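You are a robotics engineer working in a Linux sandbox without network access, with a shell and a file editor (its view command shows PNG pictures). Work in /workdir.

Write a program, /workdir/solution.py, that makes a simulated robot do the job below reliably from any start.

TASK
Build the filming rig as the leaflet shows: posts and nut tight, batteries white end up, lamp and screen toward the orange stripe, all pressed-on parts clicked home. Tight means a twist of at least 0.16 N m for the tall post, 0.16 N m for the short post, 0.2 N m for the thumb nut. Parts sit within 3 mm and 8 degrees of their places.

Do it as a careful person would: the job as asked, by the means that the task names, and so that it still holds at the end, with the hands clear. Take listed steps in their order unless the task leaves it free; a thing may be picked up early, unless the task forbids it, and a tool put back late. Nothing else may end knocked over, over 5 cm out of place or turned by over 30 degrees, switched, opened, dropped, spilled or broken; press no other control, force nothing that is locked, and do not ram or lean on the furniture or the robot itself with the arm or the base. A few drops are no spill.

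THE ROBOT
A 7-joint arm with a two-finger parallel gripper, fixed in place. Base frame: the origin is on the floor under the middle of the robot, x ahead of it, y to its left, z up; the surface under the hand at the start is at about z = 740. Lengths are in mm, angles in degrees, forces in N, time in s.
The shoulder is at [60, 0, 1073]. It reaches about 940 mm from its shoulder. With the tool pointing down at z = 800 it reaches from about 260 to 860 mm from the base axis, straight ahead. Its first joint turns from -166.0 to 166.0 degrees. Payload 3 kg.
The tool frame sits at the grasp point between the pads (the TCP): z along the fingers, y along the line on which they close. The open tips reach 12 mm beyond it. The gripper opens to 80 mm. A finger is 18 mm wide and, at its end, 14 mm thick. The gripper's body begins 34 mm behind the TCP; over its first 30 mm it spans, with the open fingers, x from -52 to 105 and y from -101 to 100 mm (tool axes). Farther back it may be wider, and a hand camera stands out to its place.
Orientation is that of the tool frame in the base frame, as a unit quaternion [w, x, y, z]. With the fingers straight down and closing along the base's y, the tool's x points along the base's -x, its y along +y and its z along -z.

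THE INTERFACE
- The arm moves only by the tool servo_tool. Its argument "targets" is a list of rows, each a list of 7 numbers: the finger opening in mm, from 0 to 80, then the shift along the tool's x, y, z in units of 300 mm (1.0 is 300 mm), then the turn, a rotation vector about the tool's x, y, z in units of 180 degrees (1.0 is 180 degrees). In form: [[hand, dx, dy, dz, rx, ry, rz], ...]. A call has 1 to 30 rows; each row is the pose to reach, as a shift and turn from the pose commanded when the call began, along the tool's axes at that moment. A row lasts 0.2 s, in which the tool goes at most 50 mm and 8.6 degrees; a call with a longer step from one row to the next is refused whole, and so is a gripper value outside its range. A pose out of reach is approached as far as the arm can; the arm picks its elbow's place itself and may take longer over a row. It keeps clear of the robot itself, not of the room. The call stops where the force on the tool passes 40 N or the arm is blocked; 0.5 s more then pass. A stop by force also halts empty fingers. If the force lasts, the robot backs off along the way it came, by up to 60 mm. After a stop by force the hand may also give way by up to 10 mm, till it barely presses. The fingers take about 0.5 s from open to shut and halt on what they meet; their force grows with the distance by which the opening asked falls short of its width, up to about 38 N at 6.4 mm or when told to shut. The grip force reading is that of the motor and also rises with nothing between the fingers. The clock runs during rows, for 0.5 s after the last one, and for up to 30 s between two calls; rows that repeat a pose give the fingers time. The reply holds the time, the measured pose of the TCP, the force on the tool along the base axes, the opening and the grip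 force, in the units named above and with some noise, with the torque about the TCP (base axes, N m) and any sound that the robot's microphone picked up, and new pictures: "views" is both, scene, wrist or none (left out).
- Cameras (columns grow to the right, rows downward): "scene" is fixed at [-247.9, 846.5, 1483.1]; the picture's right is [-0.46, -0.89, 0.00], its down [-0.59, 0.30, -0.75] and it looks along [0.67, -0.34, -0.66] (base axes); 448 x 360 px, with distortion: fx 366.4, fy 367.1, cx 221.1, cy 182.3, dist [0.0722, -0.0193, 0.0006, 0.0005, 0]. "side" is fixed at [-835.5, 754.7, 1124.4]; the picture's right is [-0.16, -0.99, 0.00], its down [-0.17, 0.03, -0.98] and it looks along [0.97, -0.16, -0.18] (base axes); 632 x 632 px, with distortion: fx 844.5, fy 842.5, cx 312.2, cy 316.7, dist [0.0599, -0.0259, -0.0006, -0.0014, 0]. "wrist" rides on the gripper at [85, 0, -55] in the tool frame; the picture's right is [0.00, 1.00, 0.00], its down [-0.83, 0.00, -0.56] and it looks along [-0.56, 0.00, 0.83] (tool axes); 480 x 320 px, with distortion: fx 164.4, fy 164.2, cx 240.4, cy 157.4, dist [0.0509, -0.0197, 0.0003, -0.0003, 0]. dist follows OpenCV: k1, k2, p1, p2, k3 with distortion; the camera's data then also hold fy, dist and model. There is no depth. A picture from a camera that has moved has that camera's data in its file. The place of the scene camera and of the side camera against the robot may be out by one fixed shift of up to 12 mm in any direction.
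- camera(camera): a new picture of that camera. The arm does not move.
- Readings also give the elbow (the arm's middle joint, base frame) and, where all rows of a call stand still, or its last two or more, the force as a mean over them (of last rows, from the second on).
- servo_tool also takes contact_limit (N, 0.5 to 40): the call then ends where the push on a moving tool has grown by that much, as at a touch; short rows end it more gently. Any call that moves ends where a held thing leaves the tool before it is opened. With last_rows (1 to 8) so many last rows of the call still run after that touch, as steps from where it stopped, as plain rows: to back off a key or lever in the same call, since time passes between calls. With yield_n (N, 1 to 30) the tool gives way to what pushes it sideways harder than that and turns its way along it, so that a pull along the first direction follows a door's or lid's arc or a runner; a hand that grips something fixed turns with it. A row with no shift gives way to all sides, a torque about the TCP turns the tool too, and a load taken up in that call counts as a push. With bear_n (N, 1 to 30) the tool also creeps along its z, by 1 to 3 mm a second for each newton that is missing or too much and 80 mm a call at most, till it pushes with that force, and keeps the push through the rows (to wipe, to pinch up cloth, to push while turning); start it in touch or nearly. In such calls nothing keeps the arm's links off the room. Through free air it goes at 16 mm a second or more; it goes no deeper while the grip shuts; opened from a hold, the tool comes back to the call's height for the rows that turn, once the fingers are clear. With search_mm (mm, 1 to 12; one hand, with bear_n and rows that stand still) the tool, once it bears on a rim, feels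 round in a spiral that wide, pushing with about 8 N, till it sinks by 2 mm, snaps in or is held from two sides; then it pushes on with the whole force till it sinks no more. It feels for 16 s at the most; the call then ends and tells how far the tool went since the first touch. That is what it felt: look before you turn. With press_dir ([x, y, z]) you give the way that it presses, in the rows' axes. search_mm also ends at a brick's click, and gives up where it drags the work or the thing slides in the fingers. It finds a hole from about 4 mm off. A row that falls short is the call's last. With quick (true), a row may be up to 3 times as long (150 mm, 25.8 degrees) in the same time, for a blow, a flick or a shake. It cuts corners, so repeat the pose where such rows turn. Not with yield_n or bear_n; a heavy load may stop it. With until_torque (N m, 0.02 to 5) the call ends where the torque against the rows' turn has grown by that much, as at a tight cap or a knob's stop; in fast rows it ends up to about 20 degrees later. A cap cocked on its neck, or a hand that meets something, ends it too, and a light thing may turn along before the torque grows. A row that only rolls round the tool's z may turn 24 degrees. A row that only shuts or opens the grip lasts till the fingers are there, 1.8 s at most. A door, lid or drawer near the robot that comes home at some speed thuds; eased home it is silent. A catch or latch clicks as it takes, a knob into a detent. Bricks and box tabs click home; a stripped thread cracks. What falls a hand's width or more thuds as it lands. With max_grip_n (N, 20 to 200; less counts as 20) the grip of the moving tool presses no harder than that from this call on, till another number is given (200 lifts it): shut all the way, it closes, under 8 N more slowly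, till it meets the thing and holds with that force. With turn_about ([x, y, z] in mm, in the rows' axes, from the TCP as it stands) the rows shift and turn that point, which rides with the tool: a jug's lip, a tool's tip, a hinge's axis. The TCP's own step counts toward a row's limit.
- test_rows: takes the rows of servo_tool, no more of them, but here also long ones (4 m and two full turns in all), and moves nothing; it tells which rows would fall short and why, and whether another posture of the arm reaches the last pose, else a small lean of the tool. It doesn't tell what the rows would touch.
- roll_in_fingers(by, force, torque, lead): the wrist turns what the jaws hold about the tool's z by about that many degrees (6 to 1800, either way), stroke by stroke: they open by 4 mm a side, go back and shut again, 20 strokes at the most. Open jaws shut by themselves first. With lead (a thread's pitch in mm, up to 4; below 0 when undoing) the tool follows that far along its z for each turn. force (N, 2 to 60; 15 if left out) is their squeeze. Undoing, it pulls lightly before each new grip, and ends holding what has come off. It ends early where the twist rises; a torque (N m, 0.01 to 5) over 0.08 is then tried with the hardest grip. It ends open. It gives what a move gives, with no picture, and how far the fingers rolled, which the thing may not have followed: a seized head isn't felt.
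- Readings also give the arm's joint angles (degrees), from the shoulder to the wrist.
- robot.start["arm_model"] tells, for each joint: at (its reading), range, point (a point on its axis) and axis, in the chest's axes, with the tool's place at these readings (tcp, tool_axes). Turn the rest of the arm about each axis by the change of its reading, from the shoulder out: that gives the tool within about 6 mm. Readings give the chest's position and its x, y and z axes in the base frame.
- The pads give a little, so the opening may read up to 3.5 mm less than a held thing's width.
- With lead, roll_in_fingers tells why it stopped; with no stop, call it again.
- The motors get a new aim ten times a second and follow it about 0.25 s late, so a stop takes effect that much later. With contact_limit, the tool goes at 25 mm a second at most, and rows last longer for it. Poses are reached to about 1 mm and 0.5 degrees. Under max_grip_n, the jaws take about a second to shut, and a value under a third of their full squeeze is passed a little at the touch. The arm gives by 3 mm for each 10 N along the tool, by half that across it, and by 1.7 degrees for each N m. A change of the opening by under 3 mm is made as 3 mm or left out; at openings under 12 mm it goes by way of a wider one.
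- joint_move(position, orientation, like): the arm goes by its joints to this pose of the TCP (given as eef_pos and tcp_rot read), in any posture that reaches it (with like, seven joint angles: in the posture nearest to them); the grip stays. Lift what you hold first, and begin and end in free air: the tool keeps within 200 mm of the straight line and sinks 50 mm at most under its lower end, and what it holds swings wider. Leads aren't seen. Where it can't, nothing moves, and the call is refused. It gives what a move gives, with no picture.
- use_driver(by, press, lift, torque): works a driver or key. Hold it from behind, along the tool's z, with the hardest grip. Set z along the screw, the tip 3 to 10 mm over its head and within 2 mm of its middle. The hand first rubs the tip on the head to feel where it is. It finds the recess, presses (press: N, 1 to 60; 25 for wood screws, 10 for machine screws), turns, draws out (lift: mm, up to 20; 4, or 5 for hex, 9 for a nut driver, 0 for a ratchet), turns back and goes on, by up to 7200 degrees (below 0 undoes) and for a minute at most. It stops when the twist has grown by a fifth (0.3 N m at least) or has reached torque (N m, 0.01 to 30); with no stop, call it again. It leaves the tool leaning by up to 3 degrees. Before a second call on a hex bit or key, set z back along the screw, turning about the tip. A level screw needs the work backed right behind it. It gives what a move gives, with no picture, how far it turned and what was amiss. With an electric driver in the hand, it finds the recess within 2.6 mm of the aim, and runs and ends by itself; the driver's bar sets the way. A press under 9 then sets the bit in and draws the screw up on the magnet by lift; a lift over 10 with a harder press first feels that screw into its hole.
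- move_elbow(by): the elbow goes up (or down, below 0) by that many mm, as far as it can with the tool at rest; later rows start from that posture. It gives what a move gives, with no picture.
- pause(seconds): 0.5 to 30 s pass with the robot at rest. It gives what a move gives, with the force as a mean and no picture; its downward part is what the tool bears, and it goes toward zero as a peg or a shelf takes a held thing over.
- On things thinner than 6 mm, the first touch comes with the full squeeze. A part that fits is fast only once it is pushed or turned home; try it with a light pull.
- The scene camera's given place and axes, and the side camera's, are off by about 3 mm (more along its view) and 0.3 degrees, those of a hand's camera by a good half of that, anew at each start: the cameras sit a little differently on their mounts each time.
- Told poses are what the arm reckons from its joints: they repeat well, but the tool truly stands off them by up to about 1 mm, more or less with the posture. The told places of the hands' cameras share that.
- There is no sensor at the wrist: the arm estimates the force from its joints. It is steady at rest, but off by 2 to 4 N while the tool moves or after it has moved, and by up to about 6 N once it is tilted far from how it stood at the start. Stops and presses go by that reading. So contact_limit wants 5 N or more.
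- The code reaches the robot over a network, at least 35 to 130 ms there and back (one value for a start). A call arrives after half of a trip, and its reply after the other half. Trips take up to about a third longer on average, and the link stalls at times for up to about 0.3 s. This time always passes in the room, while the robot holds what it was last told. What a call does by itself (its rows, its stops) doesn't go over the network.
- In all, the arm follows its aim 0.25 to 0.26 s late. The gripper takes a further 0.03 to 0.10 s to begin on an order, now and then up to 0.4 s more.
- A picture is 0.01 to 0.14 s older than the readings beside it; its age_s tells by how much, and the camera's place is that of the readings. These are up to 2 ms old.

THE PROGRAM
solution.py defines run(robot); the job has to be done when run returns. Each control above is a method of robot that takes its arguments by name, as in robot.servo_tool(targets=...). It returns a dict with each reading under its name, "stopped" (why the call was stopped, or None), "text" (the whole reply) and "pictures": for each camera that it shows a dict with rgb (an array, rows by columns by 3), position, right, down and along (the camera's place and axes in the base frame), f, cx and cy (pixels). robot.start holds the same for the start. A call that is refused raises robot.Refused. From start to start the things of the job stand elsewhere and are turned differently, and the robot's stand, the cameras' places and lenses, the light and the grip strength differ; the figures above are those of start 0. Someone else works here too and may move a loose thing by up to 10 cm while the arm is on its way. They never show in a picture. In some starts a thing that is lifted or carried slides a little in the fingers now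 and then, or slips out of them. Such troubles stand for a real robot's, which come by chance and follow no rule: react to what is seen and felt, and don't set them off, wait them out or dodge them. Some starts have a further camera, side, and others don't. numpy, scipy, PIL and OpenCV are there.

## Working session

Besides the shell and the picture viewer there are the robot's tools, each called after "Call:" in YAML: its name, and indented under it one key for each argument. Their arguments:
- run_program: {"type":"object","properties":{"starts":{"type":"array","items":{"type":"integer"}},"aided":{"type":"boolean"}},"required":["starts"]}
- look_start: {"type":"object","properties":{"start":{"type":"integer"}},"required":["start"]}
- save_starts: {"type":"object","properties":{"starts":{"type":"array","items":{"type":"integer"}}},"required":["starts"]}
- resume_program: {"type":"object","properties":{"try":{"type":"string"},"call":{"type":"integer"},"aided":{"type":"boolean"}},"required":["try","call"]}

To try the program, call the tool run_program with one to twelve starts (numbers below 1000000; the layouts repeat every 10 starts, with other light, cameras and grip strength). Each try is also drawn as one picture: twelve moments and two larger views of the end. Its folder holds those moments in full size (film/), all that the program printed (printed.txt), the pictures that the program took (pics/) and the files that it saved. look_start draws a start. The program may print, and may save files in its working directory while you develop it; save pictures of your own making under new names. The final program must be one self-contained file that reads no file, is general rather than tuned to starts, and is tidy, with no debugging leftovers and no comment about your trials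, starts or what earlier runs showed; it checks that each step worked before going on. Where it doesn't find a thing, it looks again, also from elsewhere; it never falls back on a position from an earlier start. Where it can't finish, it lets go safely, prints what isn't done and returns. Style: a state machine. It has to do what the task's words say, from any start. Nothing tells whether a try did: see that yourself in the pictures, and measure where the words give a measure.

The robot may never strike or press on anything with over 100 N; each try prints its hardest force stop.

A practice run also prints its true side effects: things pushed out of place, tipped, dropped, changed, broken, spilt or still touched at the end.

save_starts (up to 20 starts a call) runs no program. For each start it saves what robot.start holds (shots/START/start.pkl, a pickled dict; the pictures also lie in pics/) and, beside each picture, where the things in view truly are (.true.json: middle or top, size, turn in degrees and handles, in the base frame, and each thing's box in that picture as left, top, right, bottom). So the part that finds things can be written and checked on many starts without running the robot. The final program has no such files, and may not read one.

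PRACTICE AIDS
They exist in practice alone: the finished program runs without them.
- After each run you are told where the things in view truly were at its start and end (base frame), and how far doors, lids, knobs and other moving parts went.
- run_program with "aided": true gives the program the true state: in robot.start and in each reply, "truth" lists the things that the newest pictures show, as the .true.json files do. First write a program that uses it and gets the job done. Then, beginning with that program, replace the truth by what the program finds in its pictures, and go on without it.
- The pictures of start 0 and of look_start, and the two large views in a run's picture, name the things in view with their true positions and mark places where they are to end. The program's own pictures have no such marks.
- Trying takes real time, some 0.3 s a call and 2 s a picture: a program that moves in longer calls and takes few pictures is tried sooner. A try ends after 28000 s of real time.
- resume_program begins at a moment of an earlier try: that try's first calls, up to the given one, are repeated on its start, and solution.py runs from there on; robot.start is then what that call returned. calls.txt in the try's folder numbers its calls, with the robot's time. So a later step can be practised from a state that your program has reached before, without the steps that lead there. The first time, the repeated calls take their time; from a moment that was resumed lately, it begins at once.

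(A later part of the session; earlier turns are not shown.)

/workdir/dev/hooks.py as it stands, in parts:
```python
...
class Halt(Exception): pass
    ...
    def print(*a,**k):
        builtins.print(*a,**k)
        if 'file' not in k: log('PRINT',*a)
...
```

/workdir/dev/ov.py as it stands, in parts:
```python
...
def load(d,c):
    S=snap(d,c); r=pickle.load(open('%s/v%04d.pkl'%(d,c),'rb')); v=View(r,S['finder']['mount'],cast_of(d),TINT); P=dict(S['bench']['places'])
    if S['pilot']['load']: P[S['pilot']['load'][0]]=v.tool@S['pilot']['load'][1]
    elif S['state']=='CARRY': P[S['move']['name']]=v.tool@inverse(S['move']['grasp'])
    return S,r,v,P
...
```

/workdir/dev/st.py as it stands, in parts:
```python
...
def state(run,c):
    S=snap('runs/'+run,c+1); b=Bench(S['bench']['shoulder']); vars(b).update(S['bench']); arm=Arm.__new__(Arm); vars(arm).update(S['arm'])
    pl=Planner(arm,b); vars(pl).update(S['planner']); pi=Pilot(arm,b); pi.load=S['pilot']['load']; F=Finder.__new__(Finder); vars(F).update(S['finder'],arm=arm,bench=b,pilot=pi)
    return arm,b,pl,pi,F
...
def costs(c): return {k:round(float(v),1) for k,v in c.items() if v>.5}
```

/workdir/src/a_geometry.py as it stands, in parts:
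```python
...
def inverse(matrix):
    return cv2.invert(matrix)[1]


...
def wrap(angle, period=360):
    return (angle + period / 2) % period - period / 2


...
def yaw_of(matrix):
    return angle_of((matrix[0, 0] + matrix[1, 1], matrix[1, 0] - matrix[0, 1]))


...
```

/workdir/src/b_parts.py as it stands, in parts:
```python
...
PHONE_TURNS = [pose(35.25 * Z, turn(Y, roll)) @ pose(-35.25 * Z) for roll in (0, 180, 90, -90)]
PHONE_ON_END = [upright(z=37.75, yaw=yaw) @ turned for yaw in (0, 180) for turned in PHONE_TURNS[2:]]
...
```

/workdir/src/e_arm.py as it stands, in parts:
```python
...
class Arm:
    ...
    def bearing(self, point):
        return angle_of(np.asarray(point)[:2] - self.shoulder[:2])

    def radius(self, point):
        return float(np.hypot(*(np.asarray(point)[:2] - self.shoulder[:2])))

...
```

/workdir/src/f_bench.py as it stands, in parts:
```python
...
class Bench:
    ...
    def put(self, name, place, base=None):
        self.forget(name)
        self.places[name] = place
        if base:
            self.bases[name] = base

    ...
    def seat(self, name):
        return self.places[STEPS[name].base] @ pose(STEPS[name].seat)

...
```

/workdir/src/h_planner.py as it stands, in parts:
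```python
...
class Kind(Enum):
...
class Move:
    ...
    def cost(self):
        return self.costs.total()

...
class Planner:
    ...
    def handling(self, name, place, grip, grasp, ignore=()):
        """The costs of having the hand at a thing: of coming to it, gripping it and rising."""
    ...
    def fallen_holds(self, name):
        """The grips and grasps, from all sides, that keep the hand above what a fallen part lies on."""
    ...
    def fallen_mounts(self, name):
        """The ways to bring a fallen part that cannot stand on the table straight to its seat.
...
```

```bash
cd /workdir; cat src/g_finder.py src/d_search.py; cat dev/hooks.py; cat dev/mc.py
```

```text
# ---------------------------------------------------------------- finding things

CONVINCING, FAINT = 0.23, 0.13  # the evidence needed for a thing at a new place, and at its known place
YAW_STEPS = {"plate": 4, "leaflet": 6, "block": 10, "lamp": 10, "cradle": 10}


class Finder:
    """Keeps the bench's places true with the cameras."""

    def __init__(self, arm, bench, pilot):
        self.arm, self.bench, self.pilot = arm, bench, pilot
        self.mount = np.eye(4)
        self.cast = colour_cast(arm.reading["pictures"]["wrist"]["rgb"])
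        scene = View(arm.reading, self.mount, colour_cast(arm.reading["pictures"]["scene"]["rgb"]), camera="scene")
        self.tint = scene.tint
        bench.note(scene)
        self.bearing = self._bearing_of_job(scene)

    def _bearing_of_job(self, scene):
        """The way from the shoulder to the orange and wooden things that the fixed camera sees."""
        cells = self.bench.cells + Z * (self.bench.table + 10)
        pixels, visible = scene.project(cells)
        visible &= (depth_in(self.bench.rim, cells) > 0) & (np.linalg.norm(cells - self.arm.shoulder, axis=1) < 1050)
        weights = scene.at(scene.colours["orange"], pixels[visible]) + 1e-4
        return self.arm.bearing(np.average(cells[visible], axis=0, weights=weights))

    def look(self):
        reading = {**self.arm.reading, **self.arm.robot.camera(camera="wrist")}
        view = View(reading, self.mount, self.cast, self.tint)
        saw(reading, view)  #dev
        if not self.pilot.load:
            self.bench.note(view)
        return view

    def look_from(self, tools):
        views = []
        for tool in tools:
            if self.pilot.route(tool, 80):
                with contextlib.suppress(OutOfReach):
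                    self.pilot.travel(tool, 80)
                views.append(self.look())
        return views

    def stations(self, radius, height, sides, roll=0):
        """Poses on an arc round the shoulder, as far as they are free."""
        tools = [tool_at((*(self.arm.shoulder + direction(self.bearing + side) * radius)[:2], self.bench.table + height),
                         self.bearing + side + roll) for side in sides]
        return [tool for tool in tools if self.pilot.clearance([tool], 80) > 20]

    def overview(self, turned=0):
        return (self.look_from(self.stations(400, 340, (turned - 20, turned, turned + 20)))
                + self.look_from(self.stations(520, 340, (turned - 12, turned + 12)))
                + self.look_from(self.stations(560, 250, np.arange(30, -31, -15) + turned)))

    def far_views(self, turned=0):
        return (self.look_from(self.stations(750, 250, np.array((-30, -15, 0, 15)) + turned, 80))
                + self.look_from(self.stations(750, 250, np.array((15, 30)) + turned, -80)))

    def survey(self):
        """Finds all things, and the camera's true mount from how the pictures agree on them."""
        self.arm.fly(self.arm.sweep(self.arm.aim, self.stations(520, 340, (0, -10, 10, -20, 20))[0]))
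        views = []
        for turned in (0, 40, -40):
            views = views[-10:] + self.overview(turned)
            self.search(("plate", "leaflet"), views)
            if "plate" in self.bench.places and "leaflet" in self.bench.places:
                break
        else:
            raise Trouble("the plate and the leaflet were not found")
        plate = self.bench.places["plate"]
        self.bearing = self.arm.bearing(plate[:3, 3])
        views += self.far_views()
        round_plate = [tool_at(apply(plate, spot), self.bearing + roll, lean) for spot, roll, lean in (
            ((70, -40, 190), -70, 10), ((60, -60, 165), 0, 15), ((-60, -70, 165), -20, 25), ((-80, -40, 190), 40, 0),
            ((0, -50, 180), 95, 10), ((0, -20, 210), 165, 0))]
        close = self.look_from([self.arm.within_reach(tool) for tool in round_plate if self.pilot.clearance([tool], 80) > 20])
        self.calibrate(["plate"], close, views)
        self.search(LOOSE, views + close)
        self.calibrate([name for name in LOOSE if name in self.bench.places and name != "leaflet"], views + close)

    def calibrate(self, names, views, others=()):
        before = self.bench.places[names[0]][2, 3]
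        self.mount, places = calibrate(views, self.bench.things(names), self.bench.others(names))
        rise = places[0][2, 3] - before
        self.bench.table += rise
        for name in [name for name in self.bench.places if name not in self.bench.bases]:
            motion = places[names.index(name)] @ inverse(self.bench.places[name]) if name in names else pose(Z * rise)
            self.bench.move(name, motion)
        for view in others:
            view.mount = self.mount
        log("mount", self.mount[:3, 3].round(2), "table %.2f" % self.bench.table)  #dev

    def search(self, names, views, middle=None, radius=620):
        """Searches the pictures for those of the things that are missing, within radius of middle."""
        bench = self.bench
        if middle is None:
            middle = self.arm.shoulder + direction(self.bearing) * 680
        views = [view.knowing(bench.others([])) for view in views]
        volume = Volume(views, bench.others(["leaflet"]), middle - radius, middle + radius, bench.table,
                        lambda cells: bench.is_open(cells) & (np.hypot(*(cells - middle)[:, :2].T) < radius))
        for name in [name for name in names if name in bench.missing]:
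            yaws = [0] if name in ROUND else range(0, 360, YAW_STEPS.get(name, 15))
            places = volume.likely_places(SHAPES[name], LEANING if name == "leaflet" else np.eye(4), yaws)
            places = (place for place in itertools.islice(places, 150) if self.has_room(name, place, 12))
            judged = []
            while len(judged) in (0, 12, 24) and all(evidence < 1.7 * CONVINCING for evidence, _ in judged):
                judged += [self.judge(name, place, views) for place in itertools.islice(places, 12)] or [(0, np.eye(4))]
            evidence, place = max(judged, key=lambda pair: pair[0])
            if 0 < evidence < 2 * CONVINCING:
                nudged = [self.judge(name, shifted(place, 5 * direction(side)), views) for side in range(0, 360, 90)]
                evidence, place = max([(evidence, place), *nudged], key=lambda pair: pair[0])
            log("search", name, "%.2f:" % evidence + " ".join("%.2f" % e for e, _ in judged), off(name, place))  #dev
            if evidence > CONVINCING:
                bench.regain(name, place)

    def judge(self, name, place, views, tipping=0):
        """Fits a missing thing near place; gives the evidence for it and the fitted place."""
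        things = [(SHAPES[member], place @ inside) for member, inside in self.bench.missing[name].items()]
        views = sorted(views, key=lambda view: distance(view.camera, place))[:6]
        freedom = (15, 15, tipping / 2, tipping, tipping, 0 if name in ROUND and abs(place[2, 2]) > 0.9 else 15)
        pivot = pose(apply(place, SHAPES[name].middle))
        fit = fit_things(things, views, pivot, freedom, self.bench.others([]), (7, 5, 3, 2, 1.5))
        return fit.evidence * self.has_room(name, fit.motion @ place, 4), fit.motion @ place

    def best_lie(self, name, views, middle, radius):
        """The evidence, place and base of the pose near middle that best explains the pictures of a fallen part."""
        bench, shape = self.bench, SHAPES[name]
        if len(views) < 2:
            return 0, np.eye(4), None
        views = [view.knowing(bench.others([])) for view in views]
        offsets = np.array(list(itertools.product(np.arange(-radius, radius + 1, 4.5), repeat=2)))
        spots = bench.surface(middle + np.c_[offsets, np.zeros(len(offsets))][np.hypot(*offsets.T) <= radius])
        spots = spots[bench.is_open(spots)]
        found = [(0, np.eye(4), None)]
        for rest in rests(name):
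            top = apply(rest, shape.middles[0])[2] + np.abs(rest[2, :3]) @ shape.halves[0]
            taken = sum(view.table_share(spots + top * Z) > 0.7 for view in views) < len(views) - 1
            yaws = [0] if name in ROUND and abs(rest[2, 2]) > 0.9 else range(0, 360, 12)
            places = likely_lies(shape, [upright(yaw=yaw) @ rest for yaw in yaws], spots[taken], views) if taken.any() else ()
            places = (place for place in itertools.islice(places, 40) if self.has_room(name, place, 8))
            for place in itertools.islice(places, 4):
                level, leaning = self.judge(name, place, views), self.judge(name, place, views, 12)
                found.append((*(leaning if leaning[0] > 1.15 * level[0] + 0.03 else level), None))
        for base, home in bench.holders(name):
            if np.hypot(*(home[:3, 3] - middle)[:2]) < radius + 30:
                fit = self.fit_in_holder(name, home, base, views, bench.others([]), 30)
                found.append((1.1 * fit.evidence, fit.motion @ home, base))
        found = [(evidence * np.mean([view.isolation(shape, place) for view in views]), place, base)
                 for evidence, place, base in found]
        log("lie", name, len(spots), "(%d %d r%d)" % (*middle[:2], radius), " ".join("%.2f" % e for e, _, _ in found[1:]), lie_off(name, *max(found, key=lambda option: option[0])))  #dev
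        return max(found, key=lambda option: option[0])

    def examine(self, name, place, earlier=0):
        """Finds from near by just how a part lies that is about at place; tells whether it is there.

        earlier is the evidence that other pictures have given for that place.
        """
        bench, shape = self.bench, SHAPES[name]
        for _ in range(3):
            middle = apply(place, shape.middle)
            bench.put(name, place)
            views = self.look_from(self.pilot.viewpoints(middle, shape.radius + 70, 4, [name]))
            bench.mislay(name, middle)
            evidence, place, base = self.best_lie(name, views, middle, 25 + shape.radius / 2)
            if evidence > FAINT and np.linalg.norm(apply(place, shape.middle) - middle) < 5:
                evidence = max(evidence, (evidence + earlier) / 2)
            if evidence < FAINT or np.linalg.norm(apply(place, shape.middle) - middle) < 20:
                break
        if evidence > CONVINCING:
            bench.regain(name, place)
            bench.put(name, place, base)
        return evidence > CONVINCING

    def seek(self, name, start):
        """Goes over the table, outward from start, until it finds a part that may lie in any way."""
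        bench = self.bench
        tiles = start + np.array([(x + y % 2 / 2, y * 0.87, 0) for x in range(-6, 7) for y in range(-6, 7)]) * 210
        tiles = [tile for tile in tiles if bench.is_open(tile + 50 * np.array([X, -X, Y, -Y])).any()]
        for tile in sorted(tiles, key=lambda tile: np.linalg.norm(tile - start))[:14]:
            views = self.look_from(self.pilot.viewpoints(bench.surface(tile[None])[0] + 20 * Z, 190, 4))
            evidence, place, _ = self.best_lie(name, views, tile, 135)
            if evidence > FAINT and self.examine(name, place, evidence):
                return
        bench.mislay(name, start + np.r_[np.random.default_rng().uniform(-60, 60, 2), 0])

    def has_room(self, name, place, overlap):
        """Whether the thing could stand there, given how far it may seem to overlap with others."""
        points = apply(place, SHAPES[name].cloud[::3])
        return points[:, 2].min() > self.bench.table - overlap and all(
            shape.gap(apply(inverse(other), points)).min() > -min(overlap, 0.7 * shape.halves.min(1).max())
            for shape, other in self.bench.others(["leaflet"]) if shape.radius > 0.55 * SHAPES[name].radius)

    @staticmethod
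    def fit_in_holder(name, place, base, views, blockers, play=0):
        """Fits a part that may stick above its seat, or lean and slide by play in its slot in the block."""
        starts, freedom = [(0, 0, z, 0, 0, 0) for z in (0, 6, 12)], (1.5, 1.5, 4, 2, 2, 0 if name in ROUND else 3)
        if name in IN_SLOTS and base == "block":
            starts = [(x, 0, 0, tilt, 0, 0) for x in range(-play, play + 1, 6) for tilt in (0, -2, 2, -4, 4, -6, 6)]
            freedom = (3, 0.5, 0, 1, 0, 0.5)
        return best_fit([(SHAPES[name], place)], views, place, freedom, blockers, starts)

    def refit(self, name, views, slack=5.0):
        """Corrects the place of a thing and of all that it carries; tells whether the pictures show it there."""
        bench, group, place = self.bench, self.bench.group(name), self.bench.places[name]
        blockers = bench.others(group)
        if self.pilot.load:
            blockers.append((SHAPES[self.pilot.load[0]], views[-1].tool @ self.pilot.load[1]))
        if name in IN_SLOTS and name in bench.bases:
            fit = self.fit_in_holder(name, place, bench.bases[name], views, blockers, 6 * int(slack // 6))
        else:
            freedom = (slack, slack, 0, 0, 0, 0 if name in ROUND and abs(place[2, 2]) > 0.9 else slack)
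            starts = [UNMOVED, (0, 0, 0, 0, 0, 180)] if name == "clamp" and bench.stands(name) else [UNMOVED]
            fit = max((best_fit(bench.things(group), views, upright(*place[:3, 3]), freedom, blockers, starts, reaches)
                       for reaches in ((2, 2, 1.5), (4, 3, 2, 1.5), (8, 5, 3, 2, 1.5))[:3 if slack > 4 else 2]),
                      key=lambda fit: fit.evidence)
        log("refit", name, told(fit, bench.places[name]), off(name, fit.motion @ bench.places[name]))  #dev
        if fit.evidence > FAINT:
            bench.move(name, fit.motion)
        return fit.evidence > FAINT

    def views_of(self, name, count=2):
        shape, place = SHAPES[name], self.bench.places[name]
        target = apply(place, (*shape.middle[:2], 0.8 * shape.high[2]))
        return self.look_from(self.pilot.viewpoints(target, shape.radius, count, self.bench.group(name)))

    def locate(self, name):
        """Looks at a thing on the table from two sides, and farther round if it is not where it was."""
        views, last = self.views_of(name), self.bench.places[name][:3, 3]
        if not self.refit(name, views):
            self.bench.lose(name)
            views += self.look_from(self.pilot.viewpoints(last + 30 * Z, 200, 3))
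            self.search([name], views, last, 170 + SHAPES[name].radius)
        if name in self.bench.missing and name in STEPS:
            self.bench.mislay(name, last)

    def hunt(self):
        """Looks over the whole table for what is missing."""
        bench, turned = self.bench, np.random.default_rng().uniform(-8, 8)
        if set(bench.missing) - set(bench.last_seen):
            self.search(LOOSE, self.overview(turned) + self.far_views(turned))
        for name in [name for name in bench.missing if name in STEPS]:
            self.seek(name, bench.last_seen.get(name, self.arm.shoulder + direction(self.bearing) * 680))

    def vanished(self, view):
        """The things on the table at whose places the picture shows bare table."""
        bench, gone = self.bench, []
        for name in [name for name in bench.places if name not in bench.bases and name != "leaflet"]:
            group = bench.group(name)
            if distance(bench.places[name], view.camera) < 400:
                bare = colour_match(bench.things(group), [view], bench.others(group), "table")
                bare > 0.3 and log("bare", name, "%.2f" % bare, off(name, bench.places[name]))  #dev
                gone += [name] if bare > 0.6 else []
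        return gone

    def follow_slide(self, view):
        """Corrects the held part's pose if the picture shows that it has slid in the fingers."""
        name, held = self.pilot.load
        shape, place, down = SHAPES[name], view.tool @ held, -view.tool[2, :3] * (1, 0, 1)
        fit = best_fit([(shape, place)], [view], view.tool, (1, 0.7, 2, 0.3, 0.5, 0.3), (),
                       [(*down * drop, 0, 0, 0) for drop in range(0, 25, 2)])
        unmoved = best_fit([(shape, place)], [view], view.tool, (1, 0.7, 0.5, 0.3, 0.5, 0.3), (), [UNMOVED])
        log("held", name, told(fit, place, view.tool), "s0 %.2f c0 %.2f" % (unmoved.support, unmoved.colour), "w%.1f" % self.arm.width, off(name, place), off(name, fit.motion @ place))  #dev
        if fit.seen > 35 and fit.support > max(0.33, unmoved.support + 0.17) and distance(fit.motion @ place, place) > 1.5:
            log("SLID", name, off(name, fit.motion @ place))  #dev
            self.pilot.load = name, inverse(view.tool) @ fit.motion @ place


# ---------------------------------------------------------------- searching the table


class Volume:
    """The colours that several pictures show, on average, at the cells of a grid above a part of the table.

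    The pixels of known things count as showing no colour.
    """
    STEPS, LAYERS = np.array([4.0, 4.0, 6.0]), 18

    def __init__(self, views, known, low, high, table, wanted):
        self.origin = np.array([low[0], low[1], table])
        self.size = tuple((np.subtract(high, low)[:2] // self.STEPS[:2] + 1).astype(int))
        self.floor = self.origin + np.indices((*self.size, 1)).reshape(3, -1).T * self.STEPS
        self.wanted = wanted(self.floor)
        columns = np.flatnonzero(self.wanted)
        names = list(views[0].colours)
        means = np.zeros((len(names), self.LAYERS, len(self.floor)), np.float16)
        covers = [view.cover(known) for view in views]
        for layer in range(self.LAYERS):
            cells = self.floor[columns] + Z * (2 + layer * self.STEPS[2])
            sums, weights = np.zeros((len(names), len(cells))), np.full(len(cells), 0.1)
            for view, cover in zip(views, covers):
                pixels, visible = view.project(cells, border=1)
                pixels = pixels[visible]
                weight = np.minimum(250 / np.linalg.norm(cells[visible] - view.camera[:3, 3], axis=1), 1) ** 2
                new = 1 - view.at(cover, pixels)
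                sums[:, visible] += np.array([view.at(view.colours[name], pixels) for name in names]) * weight * new
                weights[visible] += weight * (0.3 + 0.7 * new)
            means[:, layer, columns] = sums / weights
        self.colours = dict(zip(names, means.reshape(len(names), self.LAYERS, *self.size)))

    def _add(self, scores, colour, patterns, weight):
        """Adds, for each pattern of offsets and each cell of the floor, the mean of a colour at those offsets."""
        cells = np.rint((patterns - 2 * Z) / self.STEPS).astype(int)
        margin = np.abs(cells[..., :2]).max()
        padded = np.pad(np.float32(self.colours[colour]), ((0, 0), (margin, margin), (margin, margin)))
        padded *= weight / patterns.shape[1]
        for score, offsets in zip(scores, cells + (margin, margin, 0)):
            for x, y, layer in offsets:
                score += padded[np.clip(layer, 0, self.LAYERS - 1), x:x + self.size[0], y:y + self.size[1]]

    def likely_places(self, shape, rest, yaws):
        """The places on the table where the shape's colours best fill its edges and end at them, best first."""
        rows, colours = shape.edges
        point, outward = rows[:, 0], rows[:, 2] + rows[:, 3]
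        inner = apply(rest, point - np.minimum(2.5, shape.halves.min(0)) * outward)
        outer = apply(rest, point + 6 * outward)
        usable = (outer[:, 2] < self.STEPS[2] * (self.LAYERS - 1)) & np.any(rows[:, 2] != rows[:, 3], axis=1)
        shares = {colour: count ** 0.5 for colour, count in Counter(colours[usable]).items() if colour != "any"}
        scores = np.zeros((len(yaws), *self.size), np.float32)
        for (colour, share), (side, sign) in itertools.product(shares.items(), ((inner, 1), (outer, -0.8))):
            chosen = np.random.default_rng(0).permutation(side[usable & (colours == colour)])[:70]
            patterns = np.array([chosen @ turn(Z, yaw).T for yaw in yaws])
            self._add(scores, colour, patterns, sign * share / sum(shares.values()))
        scores[:, ~self.wanted.reshape(self.size)] = -1
        while scores.max() > 0.03:
            k, x, y = np.unravel_index(scores.argmax(), scores.shape)
            yield upright(*(self.origin + (x, y, 0) * self.STEPS), yaws[k]) @ rest
            alike = np.abs(wrap(np.array(yaws) - yaws[k])) < 50
            scores[alike, max(x - 6, 0):x + 7, max(y - 6, 0):y + 7] = -1


def likely_lies(shape, lies, spots, views):
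    """The places at which the pictures show most of the shape's edges, best first.

    Each of the lies is tried with the middle of the shape's body over each of the spots.
    """
    lies = [shifted(lie, -apply(lie, shape.middles[0]) * (1, 1, 0)) for lie in lies]
    edges, colours = np.mean([[view.likeness(shape, lie, spots) for lie in lies] for view in views], axis=0).transpose(1, 0, 2)
    scores = edges * colours
    while scores.max() > 0:
        k, spot = np.unravel_index(scores.argmax(), scores.shape)
        yield shifted(lies[k], spots[spot])
        alike = [np.trace(lie[:3, :3].T @ lies[k][:3, :3]) > 2.6 for lie in lies]
        scores[np.ix_(alike, np.linalg.norm(spots - spots[spot], axis=1) < 15)] = 0
# development hooks: logging, truth comparison, state snapshots
import pickle,os,sys,time,glob
NAMES={'rig plate':'plate','phone cradle':'cradle','smartphone':'phone','lamp filter':'filter','thumb nut':'nut','video lamp':'lamp','battery cover':'cover','top clamp':'clamp','microphone holder':'holder','parts block':'block'}
DEV=dict(truth=[],robot=None,t0=time.time(),last=None)
def ncall(): return DEV['robot']._n-1+DEV.get('offset',0)
def log(*a,quiet=False):
    with open('log.txt','a') as f: print('#%d'%ncall(),*a,file=f)
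def saw(reading,view):
    DEV['truth']=reading.get('truth') or []
    pickle.dump(reading,open('v%04d.pkl'%ncall(),'wb'))
def show(P): return '%s yaw %.1f tilt %.1f'%(P[:3,3].round(1),yaw_of(P),tilt_of(P))
def off(name,P):
    key='battery' if 'battery' in name and name!='cover' else name
    c=[t for t in DEV['truth'] if NAMES.get(t['name'],t['name'])==key]
    if not c: return ''
    m=apply(P,SHAPES[name].middle); t=min(c,key=lambda t:np.linalg.norm(m-t['centre']))
    return 'ERR(%.1f %.1f %.1f%s%s)'%(*(m-t['centre']),'' if name in ROUND else ' y%.1f'%wrap(yaw_of(P)-t['yaw'],180),' t%d/%.0f'%(t['tilt'],tilt_of(P)) if t['tilt'] or tilt_of(P)>1 else '')
def told(fit,place,frame=None):
    F=pose(place[:3,3]) if frame is None else frame; D=inverse(F)@fit.motion@F
    return 's%.2f n%d c%.2f d(%.1f %.1f %.1f|%.1f %.1f %.1f)'%(fit.support,fit.seen,fit.colour,*D[:3,3],*Rotation.from_matrix(D[:3,:3]).as_rotvec(degrees=True))
class Halt(Exception): pass
def halt(): raise Halt()
def snapshot(b,state):
    d=dict(state=state.name,call=ncall())
    for k in ('arm','bench','pilot','finder','planner',''):
        o=getattr(b,k) if k else b
        d[k]={a:v for a,v in vars(o).items() if a not in('arm','bench','pilot','finder','planner','robot','cells','move','reading')}
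    d['move']=b.move and {**vars(b.move),'kind':b.move.kind.name,'grip':vars(b.move.grip)}
    d['tint']=b.finder.tint; d['planner']['failed']=[]; d['time']=b.arm.reading['time']; d['pos']=b.arm.reading['eef_pos']
    pickle.dump(d,open('s%04d_%s.pkl'%(ncall(),state.name),'wb'))
def restore(b,f):
    d=pickle.load(open(f,'rb'))
    for k in ('arm','bench','pilot','finder','planner',''): vars(getattr(b,k) if k else b).update(d[k])
    if b.bench.rim is None: b.bench.rim=b.bench.walls
    m=d['move']; b.move=m and Move(**{**m,'kind':Kind[m['kind']],'grip':Grip(**m['grip'])})
    return State[d['state']]
def entering(b,state):
    snapshot(b,state)
    if state.name in('PLAN','RECOVER','FINISH'): log('==',state.name,b.part,'real %.0fs'%(time.time()-DEV['t0']),'sim %.0f'%b.arm.reading['time'])
    if state.name=='PLAN' and b.part==DEV.get('until'): halt()
def gym(spec):
    rng=np.random.default_rng(int.from_bytes(os.urandom(4),'little')); names=[n for n in STEPS if (n in spec.split(',') if spec[0]>'9' else rng.random()<float(spec))]
    names=[n for n in names if n!='phone' or 'phone' in spec]; log('GYM',names); travel=Pilot.travel
    def dropping(self,goal,opening=None):
        if not self.load or self.load[0] not in names: return travel(self,goal,opening)
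        n=self.load[0]; names.remove(n); arm=self.arm; way=self.route(goal,arm.width); way=[p for a,b in zip([arm.aim,*way],way) for p in line(a,b,45,8.3) if distance(a,b)>.5 or not np.allclose(a,b,atol=.01)]
        k=int(rng.integers(0,max(1,min(len(way)-2,10)))); way=(way+way[-1:]*3)[:k+3]; rel=[inverse(arm.aim)@p for p in way]; w=min(arm.width+14,80)
        rows=[[0 if i<k else w,*(r[:3,3]/300).tolist(),*(Rotation.from_matrix(r[:3,:3]).as_rotvec()/np.pi).tolist()] for i,r in enumerate(rel)]
        arm.call('servo_tool',targets=rows); arm.aim=arm.tool; arm.hold(2,w); arm.hold(1,0); log('DROP',n,'row',k,'foot %.0f'%((arm.tool@self.load[1])[2,3]-self.bench.table),'w',arm.width)
        raise Trouble('dropped on purpose')
    Pilot.travel=dropping
def dev_run(robot,resume=None,until=None,drops=None):
    DEV.update(robot=robot,until=until)
    if drops: gym(drops)
    global print
    import builtins
    def print(*a,**k):
        builtins.print(*a,**k)
        if 'file' not in k: log('PRINT',*a)
    try:
        if resume:
            Finder.__init__=lambda s,a,b,p:vars(s).update(arm=a,bench=b,pilot=p)
            b=Builder(robot); st=restore(b,resume); DEV['offset']=pickle.load(open(resume,'rb'))['call']+1; b.run(st)
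        else: Builder(robot).run()
    except Halt: print('halted')
def lie_off(name,e,P,base): return '=> %.2f up(%.2f %.2f %.2f) at(%.0f %.0f %.0f) %s %s'%(e,*P[2,:3],*apply(P,SHAPES[name].middle),base or '',off(name,P))
# Monte Carlo of the planner on dropped parts, from real snapshots: python3 dev/mc.py N seed [names...]
exec(open('/workdir/dev/st.py').read()); import multiprocessing as mp
def log(*a): pass
def settle(n,G,z):
    r=max(rests(n),key=lambda r:-abs(r[2,2]-G[2,2]) if n in ROUND else r[2,:3]@G[2,:3])
    if n in ROUND: R=np.eye(3) if r[2,2]>.9 else turn(X,180) if r[2,2]<-.9 else turn(Z,angle_of(G[:3,2])+90)@turn(X,90)
    else: R=Rotation.align_vectors([Z],[G[:3,:3]@r[2,:3]])[0].as_matrix()@G[:3,:3]
    return shifted(SHAPES[n].laid(R),(*G[:2,3],z))
def make(case):
    f,seed=case; rng=np.random.default_rng(seed); run=f.split('/')[1]; S=pickle.load(open(f,'rb')); n=S['move']['name']; arm,b,pl,pi,F=state(run,S['call'])
    o=b.places[n][:3,3].copy(); g=S['move']['goal'][:3,3]; b.forget(n); RS=rests(n)
    for k in range(500):
        rest=RS[rng.integers(n in IN_SLOTS or n=='microphone' or 'battery' in n,len(RS))]; p=o+(g-o)*rng.uniform(0,1)**2*.9+rng.normal(0,35,3)
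        for z in (0,PLATE_TOP+.1,23.9):
            P=upright(0,0,b.table+z,rng.uniform(0,360))@rest; P=shifted(P,(p-apply(P,SHAPES[n].middle))*(1,1,0)); m=apply(P,SHAPES[n].middle)
            if abs(b.surface(m[None])[0,2]-b.table-z)<1 and b.is_open(m[None])[0] and min(b.gaps(SHAPES[n],[P]).values())>-.2: b.put(n,P); return n,arm,b,pl,z
def work(case):
    n,arm,b,pl,z=make(case); out=[]; t=time.time(); P=b.places[n]; head='%s %s up%s z%.0f r%.0f'%(case,n,P[2,:3].round().astype(int),z,arm.radius(P[:3,3])); near={k:round(float(v)) for k,v in b.gaps(SHAPES[n],[P]).items() if v<20}
    for k in range(9):
        m=pl.toward_mounting(n) or pl.toward_mounting(n)
        if not m: return n,0,head+' %s %s'%(near,out),time.time()-t
        P=b.places[m.name]; L=lambda T:np.degrees(np.arccos(-T[2,2])); out.append(m.kind.name[:2]+('' if m.name==n else ':'+m.name[:5])+(' %d %.0f>%.0f'%(m.grip.point[0],L(P@m.grasp),L(m.goal@m.grasp)) if os.environ.get('V') else ''))
        if m.kind is Kind.MOUNT: return n,1,head+str(out),time.time()-t
        if m.kind is Kind.DRAG: b.move(m.name,dragged(P,m.grasp[:3,3],m.goal[:3,3]-P[:3,3],pl.handles(m.name)[1])[-1]@inverse(P))
        elif m.kind is Kind.TURN: b.put(m.name,settle(m.name,m.goal,b.table))
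        elif m.kind is Kind.NUDGE:
            b.forget(n); c=apply(m.goal,SHAPES[n].middle); b.put(n,settle(n,m.goal,b.surface(c[None])[0,2]))
        else: b.put(m.name,m.goal,'cradle' if m.kind is Kind.PROP else None)
    return n,0,head+' loop %s'%out,time.time()-t
if __name__=='__main__':
    fs={}
    for f in sorted(glob.glob('runs/040*/s*_CARRY.pkl')+glob.glob('runs/039_start6[014789]/s*_CARRY.pkl')):
        m=pickle.load(open(f,'rb'))['move']
        if m['kind']=='MOUNT': fs.setdefault(m['name'],[]).append(f)
    rng=np.random.default_rng(int(sys.argv[2])); C=[(fs[n][rng.integers(len(fs[n]))],int(rng.integers(1e4))) for n in sys.argv[3:] or [n for n in STEPS if n not in('phone','right battery')] for k in range(int(sys.argv[1]))]
    R=[]
    for r in mp.get_context('fork').Pool(2).imap(work,C):
        R.append(r)
        if not r[1] or os.environ.get('V'): print(r[2].replace('runs/','').replace('_CARRY.pkl',''),flush=True)
    print({n:'%d/%d %.0fs'%(sum(r[1] for r in R if r[0]==n),sum(r[0]==n for r in R),np.mean([r[3] for r in R if r[0]==n])) for n in dict.fromkeys(r[0] for r in R)})
```

```bash
cd /workdir; cat dev/st.py; cat > /tmp/ph.py <<'E'
exec(open('/workdir/dev/st.py').read())
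def log(*a): pass
for f in sorted(glob.glob('runs/040*/s*_CARRY.pkl')):
    S=pickle.load(open(f,'rb'))
    if S['move']['name']!='phone': continue
    arm,b,pl,pi,F=state(f.split('/')[1],S['call'])
    for w,way in enumerate(PHONE_ON_END):
        b.put('phone',b.seat('phone')@way,'cradle'); t=time.time()
        M=[m for m in pl.fallen_mounts('phone') if m.kind is Kind.MOUNT]
        ok=sorted([m for m in M if m.cost<np.inf],key=lambda m:m.cost)
        print(f.split('/')[1],w,len(M),len(ok),Counter(k for m in M for k,v in m.costs.items() if v==np.inf).most_common(4),ok and ok[0].cost.__round__(),'%.1fs'%(time.time()-t))
E
export OMP_NUM_THREADS=1 OPENBLAS_NUM_THREADS=1; python3 /tmp/ph.py
```

```text
# loads a snapshot for offline planning: exec(open('dev/st.py').read()); arm,b,pl,pi,F=state(run,call)
__n=__name__; __name__='x'; exec(open('/workdir/dev/ov.py').read()); exec(open('/workdir/dev/hooks.py').read()); __name__=__n
def log(*a): print(*a)
def state(run,c):
    S=snap('runs/'+run,c+1); b=Bench(S['bench']['shoulder']); vars(b).update(S['bench']); arm=Arm.__new__(Arm); vars(arm).update(S['arm'])
    pl=Planner(arm,b); vars(pl).update(S['planner']); pi=Pilot(arm,b); pi.load=S['pilot']['load']; F=Finder.__new__(Finder); vars(F).update(S['finder'],arm=arm,bench=b,pilot=pi)
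    return arm,b,pl,pi,F
def view(run,c,F=None):
    S,r,v,P=load('runs/'+run,c); DEV['truth']=r.get('truth',[]); return v
def costs(c): return {k:round(float(v),1) for k,v in c.items() if v>.5}
040_start70 0 148 0 [('reach', 93), ('itself', 46), ('holder', 44), ('lamp', 43)] [] 9.1s
040_start70 1 148 0 [('reach', 93), ('itself', 46), ('holder', 44), ('lamp', 43)] [] 11.1s
040_start70 2 148 0 [('reach', 139), ('itself', 76), ('lamp', 42), ('cover', 42)] [] 10.5s
040_start70 3 148 0 [('reach', 139), ('itself', 76), ('lamp', 42), ('cover', 42)] [] 9.5s
040_start72 0 148 0 [('reach', 92), ('cover', 48), ('itself', 46), ('lamp', 44)] [] 10.1s
040_start72 1 148 0 [('reach', 92), ('cover', 46), ('itself', 46), ('lamp', 44)] [] 10.1s
040_start72 2 148 0 [('reach', 138), ('itself', 76), ('cover', 44), ('lamp', 42)] [] 9.2s
040_start72 3 148 0 [('reach', 138), ('itself', 76), ('cover', 46), ('lamp', 42)] [] 9.3s
040_start73 0 148 0 [('reach', 137), ('itself', 50), ('holder', 30), ('lamp', 22)] [] 8.2s
040_start73 1 148 0 [('reach', 136), ('itself', 50), ('holder', 30), ('lamp', 23)] [] 7.7s
040_start73 2 148 0 [('reach', 140), ('itself', 54), ('holder', 27), ('cradle', 25)] [] 8.2s
040_start73 3 148 0 [('reach', 140), ('itself', 54), ('holder', 27), ('cradle', 25)] [] 7.5s
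040_start74 0 148 0 [('reach', 101), ('cover', 57), ('lamp', 53), ('itself', 53)] [] 8.1s
040_start74 1 148 0 [('reach', 101), ('cover', 56), ('lamp', 54), ('itself', 53)] [] 8.5s
040_start74 2 148 0 [('reach', 131), ('itself', 73), ('cover', 51), ('lamp', 49)] [] 8.9s
040_start74 3 148 0 [('reach', 131), ('itself', 73), ('cover', 52), ('lamp', 48)] [] 8.0s
040_start75 0 148 0 [('reach', 122), ('holder', 42), ('itself', 42), ('cradle', 20)] [] 8.3s
040_start75 1 148 0 [('reach', 122), ('itself', 42), ('holder', 42), ('cradle', 20)] [] 7.4s
040_start75 2 148 0 [('reach', 144), ('itself', 55), ('holder', 40), ('cradle', 26)] [] 9.2s
040_start75 3 148 0 [('reach', 144), ('itself', 55), ('holder', 40), ('cradle', 26)] [] 7.4s
040_start76 0 148 0 [('reach', 133), ('itself', 46), ('holder', 38), ('cradle', 21)] [] 6.9s
040_start76 1 148 0 [('reach', 133), ('itself', 46), ('holder', 38), ('cradle', 21)] [] 8.0s
040_start76 2 148 0 [('reach', 140), ('itself', 51), ('holder', 36), ('cradle', 25)] [] 8.2s
040_start76 3 148 0 [('reach', 140), ('itself', 51), ('holder', 36), ('cradle', 25)] [] 8.0s
040_start78 0 148 0 [('reach', 87), ('cover', 57), ('lamp', 55), ('right battery', 52)] [] 10.1s
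040_start78 1 148 0 [('reach', 86), ('lamp', 56), ('cover', 56), ('right battery', 53)] [] 10.1s
040_start78 2 148 0 [('reach', 130), ('itself', 78), ('lamp', 49), ('cover', 49)] [] 10.1s
040_start78 3 148 0 [('reach', 130), ('itself', 79), ('cover', 52), ('lamp', 50)] [] 10.1s
```

```bash
cd /workdir; cat > /tmp/ph.py <<'E'
exec(open('/workdir/dev/st.py').read())
def log(*a): pass
for f in sorted(glob.glob('runs/040_start7[03]/s*_CARRY.pkl')):
    S=pickle.load(open(f,'rb'))
    if S['move']['name']!='phone': continue
    arm,b,pl,pi,F=state(f.split('/')[1],S['call'])
    seat=b.seat('phone'); print(f,'r',arm.radius(seat[:3,3]),'yaw',wrap(yaw_of(seat)-arm.bearing(seat[:3,3])))
    for w,way in enumerate(PHONE_ON_END[:2]):
        b.put('phone',seat@way,'cradle'); P=b.places['phone']
        for grip,grasp,c in pl.fallen_holds('phone'):
            if grip.across=='y' and abs(c['grip'])<99:
              for k,g in enumerate(PHONE_TURNS[:2]):
                if (g@grasp)[2,2]<-.4 and (g@grasp)[2,3]>40 and (way@grasp)[2,3]>100:
                    A=inverse(seat)@P@grasp; B=g@grasp
                    print(w,grip.point,k,'from',A[:3,3].round(),A[:3,2].round(2),'cam',A[:3,0].round(1),[k for k,v in pl.handling('phone',P,grip,grasp).items() if v==np.inf],'to',B[:3,3].round(),B[:3,2].round(2),[k for k,v in pl.handling('phone',seat@g,grip,grasp).items() if v==np.inf])
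        break
E
export OMP_NUM_THREADS=1 OPENBLAS_NUM_THREADS=1; python3 /tmp/ph.py | cut -c1-200 | awk 'NR%2==1' | head -60
```

```text
runs/040_start70/s0453_CARRY.pkl r 752.7323051306187 yaw -94.66053620156279
0 (-58, 0, 14) 1 from [-24.   0. 135.] [ 0.5   0.   -0.87] cam [-0.9 -0.  -0.5] ['reach'] to [62.  0. 59.] [-0.87  0.   -0.5 ] ['reach']
0 (-58, 0, 14) 1 from [-24.   0. 135.] [ 0.61  0.   -0.79] cam [-0.8 -0.  -0.6] ['reach'] to [62.  0. 60.] [-0.79  0.   -0.61] ['reach']
0 (-58, 0, 14) 1 from [-25.   0. 135.] [ 0.71  0.   -0.71] cam [-0.7 -0.  -0.7] ['reach'] to [62.  0. 60.] [-0.71  0.   -0.71] ['reach']
0 (-58, 0, 14) 1 from [-25.   0. 134.] [ 0.79  0.   -0.61] cam [-0.6 -0.  -0.8] ['reach'] to [61.  0. 60.] [-0.61  0.   -0.79] ['reach']
0 (-58, 0, 14) 1 from [-26.   0. 134.] [ 0.87  0.   -0.5 ] cam [-0.5 -0.  -0.9] ['reach'] to [60.  0. 61.] [-0.5   0.   -0.87] ['reach']
0 (-58, 0, 14) 1 from [-26.   0. 133.] [ 0.92  0.   -0.38] cam [-0.4 -0.  -0.9] ['reach'] to [60.  0. 61.] [-0.38  0.   -0.92] []
0 (-58, 0, 14) 1 from [-26.   0. 132.] [ 0.97  0.   -0.26] cam [-0.3 -0.  -1. ] ['reach'] to [59.  0. 61.] [-0.26  0.   -0.97] []
0 (-58, 0, 14) 1 from [-26.   0. 132.] [ 0.97 -0.   -0.26] cam [0.3 0.  1. ] ['reach'] to [59.  0. 61.] [-0.26 -0.   -0.97] []
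0 (-58, 0, 14) 1 from [-26.   0. 133.] [ 0.92 -0.   -0.38] cam [0.4 0.  0.9] ['reach'] to [60.  0. 61.] [-0.38 -0.   -0.92] []
0 (-58, 0, 14) 1 from [-26.   0. 134.] [ 0.87 -0.   -0.5 ] cam [0.5 0.  0.9] ['reach'] to [60.  0. 61.] [-0.5  -0.   -0.87] ['holder']
0 (-58, 0, 14) 1 from [-25.   0. 134.] [ 0.79 -0.   -0.61] cam [0.6 0.  0.8] ['lamp', 'right battery', 'cover'] to [61.  0. 60.] [-0.61 -0.   -0.79] ['holder']
0 (-58, 0, 14) 1 from [-25.   0. 135.] [ 0.71 -0.   -0.71] cam [0.7 0.  0.7] ['cover'] to [62.  0. 60.] [-0.71 -0.   -0.71] ['holder']
0 (-58, 0, 14) 1 from [-24.   0. 135.] [ 0.61 -0.   -0.79] cam [0.8 0.  0.6] [] to [62.  0. 60.] [-0.79 -0.   -0.61] ['holder']
0 (-58, 0, 14) 1 from [-24.   0. 135.] [ 0.5  -0.   -0.87] cam [0.9 0.  0.5] [] to [62.  0. 59.] [-0.87 -0.   -0.5 ] ['plate', 'block', 'short post', 'holder']
0 (-58, 0, 56) 0 from [ 26.   0. 132.] [-0.97 -0.   -0.26] cam [-0.3 -0.   1. ] ['reach'] to [-59.   0.  61.] [ 0.26  0.   -0.97] ['lamp', 'left battery', 'right battery', 'filter', 'cover']
0 (-58, 0, 56) 0 from [ 25.   0. 133.] [-0.92 -0.   -0.38] cam [-0.4 -0.   0.9] ['reach'] to [-60.   0.  61.] [ 0.38  0.   -0.92] ['reach']
0 (-58, 0, 56) 0 from [ 25.   0. 134.] [-0.87 -0.   -0.5 ] cam [-0.5 -0.   0.9] ['reach'] to [-60.   0.  60.] [ 0.5   0.   -0.87] ['reach']
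0 (-58, 0, 56) 0 from [ 25.   0. 134.] [-0.79 -0.   -0.61] cam [-0.6 -0.   0.8] ['reach'] to [-61.   0.  60.] [ 0.61  0.   -0.79] ['reach']
0 (-58, 0, 56) 0 from [ 24.   0. 135.] [-0.71 -0.   -0.71] cam [-0.7 -0.   0.7] ['reach'] to [-62.   0.  60.] [ 0.71  0.   -0.71] ['reach']
0 (-58, 0, 56) 0 from [ 24.   0. 135.] [-0.61 -0.   -0.79] cam [-0.8 -0.   0.6] ['reach'] to [-62.   0.  59.] [ 0.79  0.   -0.61] ['reach']
0 (-58, 0, 56) 0 from [ 23.   0. 135.] [-0.5  -0.   -0.87] cam [-0.9 -0.   0.5] ['reach'] to [-62.   0.  58.] [ 0.87  0.   -0.5 ] ['reach']
0 (-58, 0, 56) 0 from [ 23.   0. 135.] [-0.5  -0.   -0.87] cam [ 0.9 -0.  -0.5] [] to [-62.   0.  58.] [ 0.87 -0.   -0.5 ] ['reach']
0 (-58, 0, 56) 0 from [ 24.   0. 135.] [-0.61 -0.   -0.79] cam [ 0.8 -0.  -0.6] [] to [-62.   0.  59.] [ 0.79 -0.   -0.61] ['reach']
0 (-58, 0, 56) 0 from [ 24.   0. 135.] [-0.71 -0.   -0.71] cam [ 0.7 -0.  -0.7] [] to [-62.   0.  60.] [ 0.71 -0.   -0.71] ['reach']
0 (-58, 0, 56) 0 from [ 25.   0. 134.] [-0.79 -0.   -0.61] cam [ 0.6 -0.  -0.8] [] to [-61.   0.  60.] [ 0.61 -0.   -0.79] ['lamp', 'left battery', 'right battery', 'filter', 'cover']
0 (-58, 0, 56) 0 from [ 25.   0. 134.] [-0.87 -0.   -0.5 ] cam [ 0.5 -0.  -0.9] ['holder'] to [-60.   0.  60.] [ 0.5  -0.   -0.87] ['lamp', 'left battery', 'right battery', 'filter', 'cover']
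0 (-58, 0, 56) 0 from [ 25.   0. 133.] [-0.92 -0.   -0.38] cam [ 0.4 -0.  -0.9] ['holder'] to [-60.   0.  61.] [ 0.38 -0.   -0.92] ['lamp', 'left battery', 'right battery', 'filter', 'cover']
0 (-58, 0, 56) 0 from [ 26.   0. 132.] [-0.97 -0.   -0.26] cam [ 0.3 -0.  -1. ] ['holder'] to [-59.   0.  61.] [ 0.26 -0.   -0.97] ['lamp', 'right battery', 'filter', 'cover']
0 (-58, 0, 14) 1 from [-21.   0. 131.] [ 0.5  -0.   -0.87] cam [-0.9  0.  -0.5] ['reach'] to [58.  0. 57.] [-0.87  0.   -0.5 ] ['reach']
0 (-58, 0, 14) 1 from [-21.   0. 131.] [ 0.61 -0.   -0.79] cam [-0.8  0.  -0.6] ['reach'] to [58.  0. 57.] [-0.79  0.   -0.61] ['reach']
0 (-58, 0, 14) 1 from [-21.   0. 131.] [ 0.71 -0.   -0.71] cam [-0.7  0.  -0.7] ['reach'] to [58.  0. 57.] [-0.71  0.   -0.71] ['reach']
0 (-58, 0, 14) 1 from [-21.   0. 131.] [ 0.79 -0.   -0.61] cam [-0.6  0.  -0.8] ['reach'] to [58.  0. 57.] [-0.61  0.   -0.79] ['reach']
0 (-58, 0, 14) 1 from [-21.   0. 131.] [ 0.87 -0.   -0.5 ] cam [-0.5  0.  -0.9] ['reach'] to [58.  0. 57.] [-0.5   0.   -0.87] ['holder']
0 (-58, 0, 14) 1 from [-21.   0. 131.] [ 0.92 -0.   -0.38] cam [-0.4  0.  -0.9] ['reach'] to [58.  0. 57.] [-0.38  0.   -0.92] []
0 (-58, 0, 14) 1 from [-21.   0. 131.] [ 0.97 -0.   -0.26] cam [-0.3  0.  -1. ] ['reach'] to [58.  0. 57.] [-0.26  0.   -0.97] []
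0 (-58, 0, 14) 1 from [-21.   0. 131.] [ 0.97 -0.   -0.26] cam [0.3 0.  1. ] ['reach'] to [58.  0. 57.] [-0.26 -0.   -0.97] []
0 (-58, 0, 14) 1 from [-21.   0. 131.] [ 0.92 -0.   -0.38] cam [0.4 0.  0.9] ['reach'] to [58.  0. 57.] [-0.38 -0.   -0.92] []
0 (-58, 0, 14) 1 from [-21.   0. 131.] [ 0.87 -0.   -0.5 ] cam [0.5 0.  0.9] ['reach'] to [58.  0. 57.] [-0.5  -0.   -0.87] ['holder']
0 (-58, 0, 14) 1 from [-21.   0. 131.] [ 0.79 -0.   -0.61] cam [0.6 0.  0.8] ['reach'] to [58.  0. 57.] [-0.61 -0.   -0.79] ['holder']
0 (-58, 0, 14) 1 from [-21.   0. 131.] [ 0.71 -0.   -0.71] cam [0.7 0.  0.7] ['cover'] to [58.  0. 57.] [-0.71 -0.   -0.71] ['holder']
0 (-58, 0, 14) 1 from [-21.   0. 131.] [ 0.61 -0.   -0.79] cam [0.8 0.  0.6] [] to [58.  0. 57.] [-0.79 -0.   -0.61] ['reach']
0 (-58, 0, 14) 1 from [-21.   0. 131.] [ 0.5  -0.   -0.87] cam [0.9 0.  0.5] [] to [58.  0. 57.] [-0.87 -0.   -0.5 ] ['reach']
0 (-58, 0, 56) 0 from [ 21.   0. 131.] [-0.97  0.   -0.26] cam [-0.3  0.   1. ] ['reach'] to [-58.   0.  56.] [ 0.26  0.   -0.97] ['lamp', 'left battery', 'right battery', 'filter', 'cover']
0 (-58, 0, 56) 0 from [ 21.   0. 131.] [-0.92  0.   -0.38] cam [-0.4  0.   0.9] ['reach'] to [-58.   0.  56.] [ 0.38  0.   -0.92] ['lamp', 'left battery', 'right battery', 'filter', 'cover']
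0 (-58, 0, 56) 0 from [ 21.   0. 131.] [-0.87  0.   -0.5 ] cam [-0.5  0.   0.9] ['reach'] to [-58.   0.  56.] [ 0.5   0.   -0.87] ['reach']
0 (-58, 0, 56) 0 from [ 21.   0. 131.] [-0.79  0.   -0.61] cam [-0.6  0.   0.8] ['reach'] to [-58.   0.  56.] [ 0.61  0.   -0.79] ['reach']
0 (-58, 0, 56) 0 from [ 21.   0. 131.] [-0.71  0.   -0.71] cam [-0.7  0.   0.7] ['reach'] to [-58.   0.  56.] [ 0.71  0.   -0.71] ['reach']
0 (-58, 0, 56) 0 from [ 21.   0. 131.] [-0.61  0.   -0.79] cam [-0.8  0.   0.6] ['reach'] to [-58.   0.  56.] [ 0.79  0.   -0.61] ['reach']
0 (-58, 0, 56) 0 from [ 21.   0. 131.] [-0.5   0.   -0.87] cam [-0.9  0.   0.5] ['reach'] to [-58.   0.  56.] [ 0.87  0.   -0.5 ] ['reach']
0 (-58, 0, 56) 0 from [ 21.   0. 131.] [-0.5  -0.   -0.87] cam [ 0.9 -0.  -0.5] [] to [-58.   0.  56.] [ 0.87 -0.   -0.5 ] ['reach']
0 (-58, 0, 56) 0 from [ 21.   0. 131.] [-0.61 -0.   -0.79] cam [ 0.8 -0.  -0.6] [] to [-58.   0.  56.] [ 0.79 -0.   -0.61] ['reach']
0 (-58, 0, 56) 0 from [ 21.   0. 131.] [-0.71 -0.   -0.71] cam [ 0.7 -0.  -0.7] [] to [-58.   0.  56.] [ 0.71 -0.   -0.71] ['reach']
0 (-58, 0, 56) 0 from [ 21.   0. 131.] [-0.79 -0.   -0.61] cam [ 0.6 -0.  -0.8] [] to [-58.   0.  56.] [ 0.61 -0.   -0.79] ['reach']
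0 (-58, 0, 56) 0 from [ 21.   0. 131.] [-0.87 -0.   -0.5 ] cam [ 0.5 -0.  -0.9] ['holder'] to [-58.   0.  56.] [ 0.5  -0.   -0.87] ['reach']
0 (-58, 0, 56) 0 from [ 21.   0. 131.] [-0.92 -0.   -0.38] cam [ 0.4 -0.  -0.9] ['reach'] to [-58.   0.  56.] [ 0.38 -0.   -0.92] ['lamp', 'left battery', 'right battery', 'filter', 'cover']
0 (-58, 0, 56) 0 from [ 21.   0. 131.] [-0.97 -0.   -0.26] cam [ 0.3 -0.  -1. ] ['reach'] to [-58.   0.  56.] [ 0.26 -0.   -0.97] ['lamp', 'right battery', 'filter', 'cover']
```

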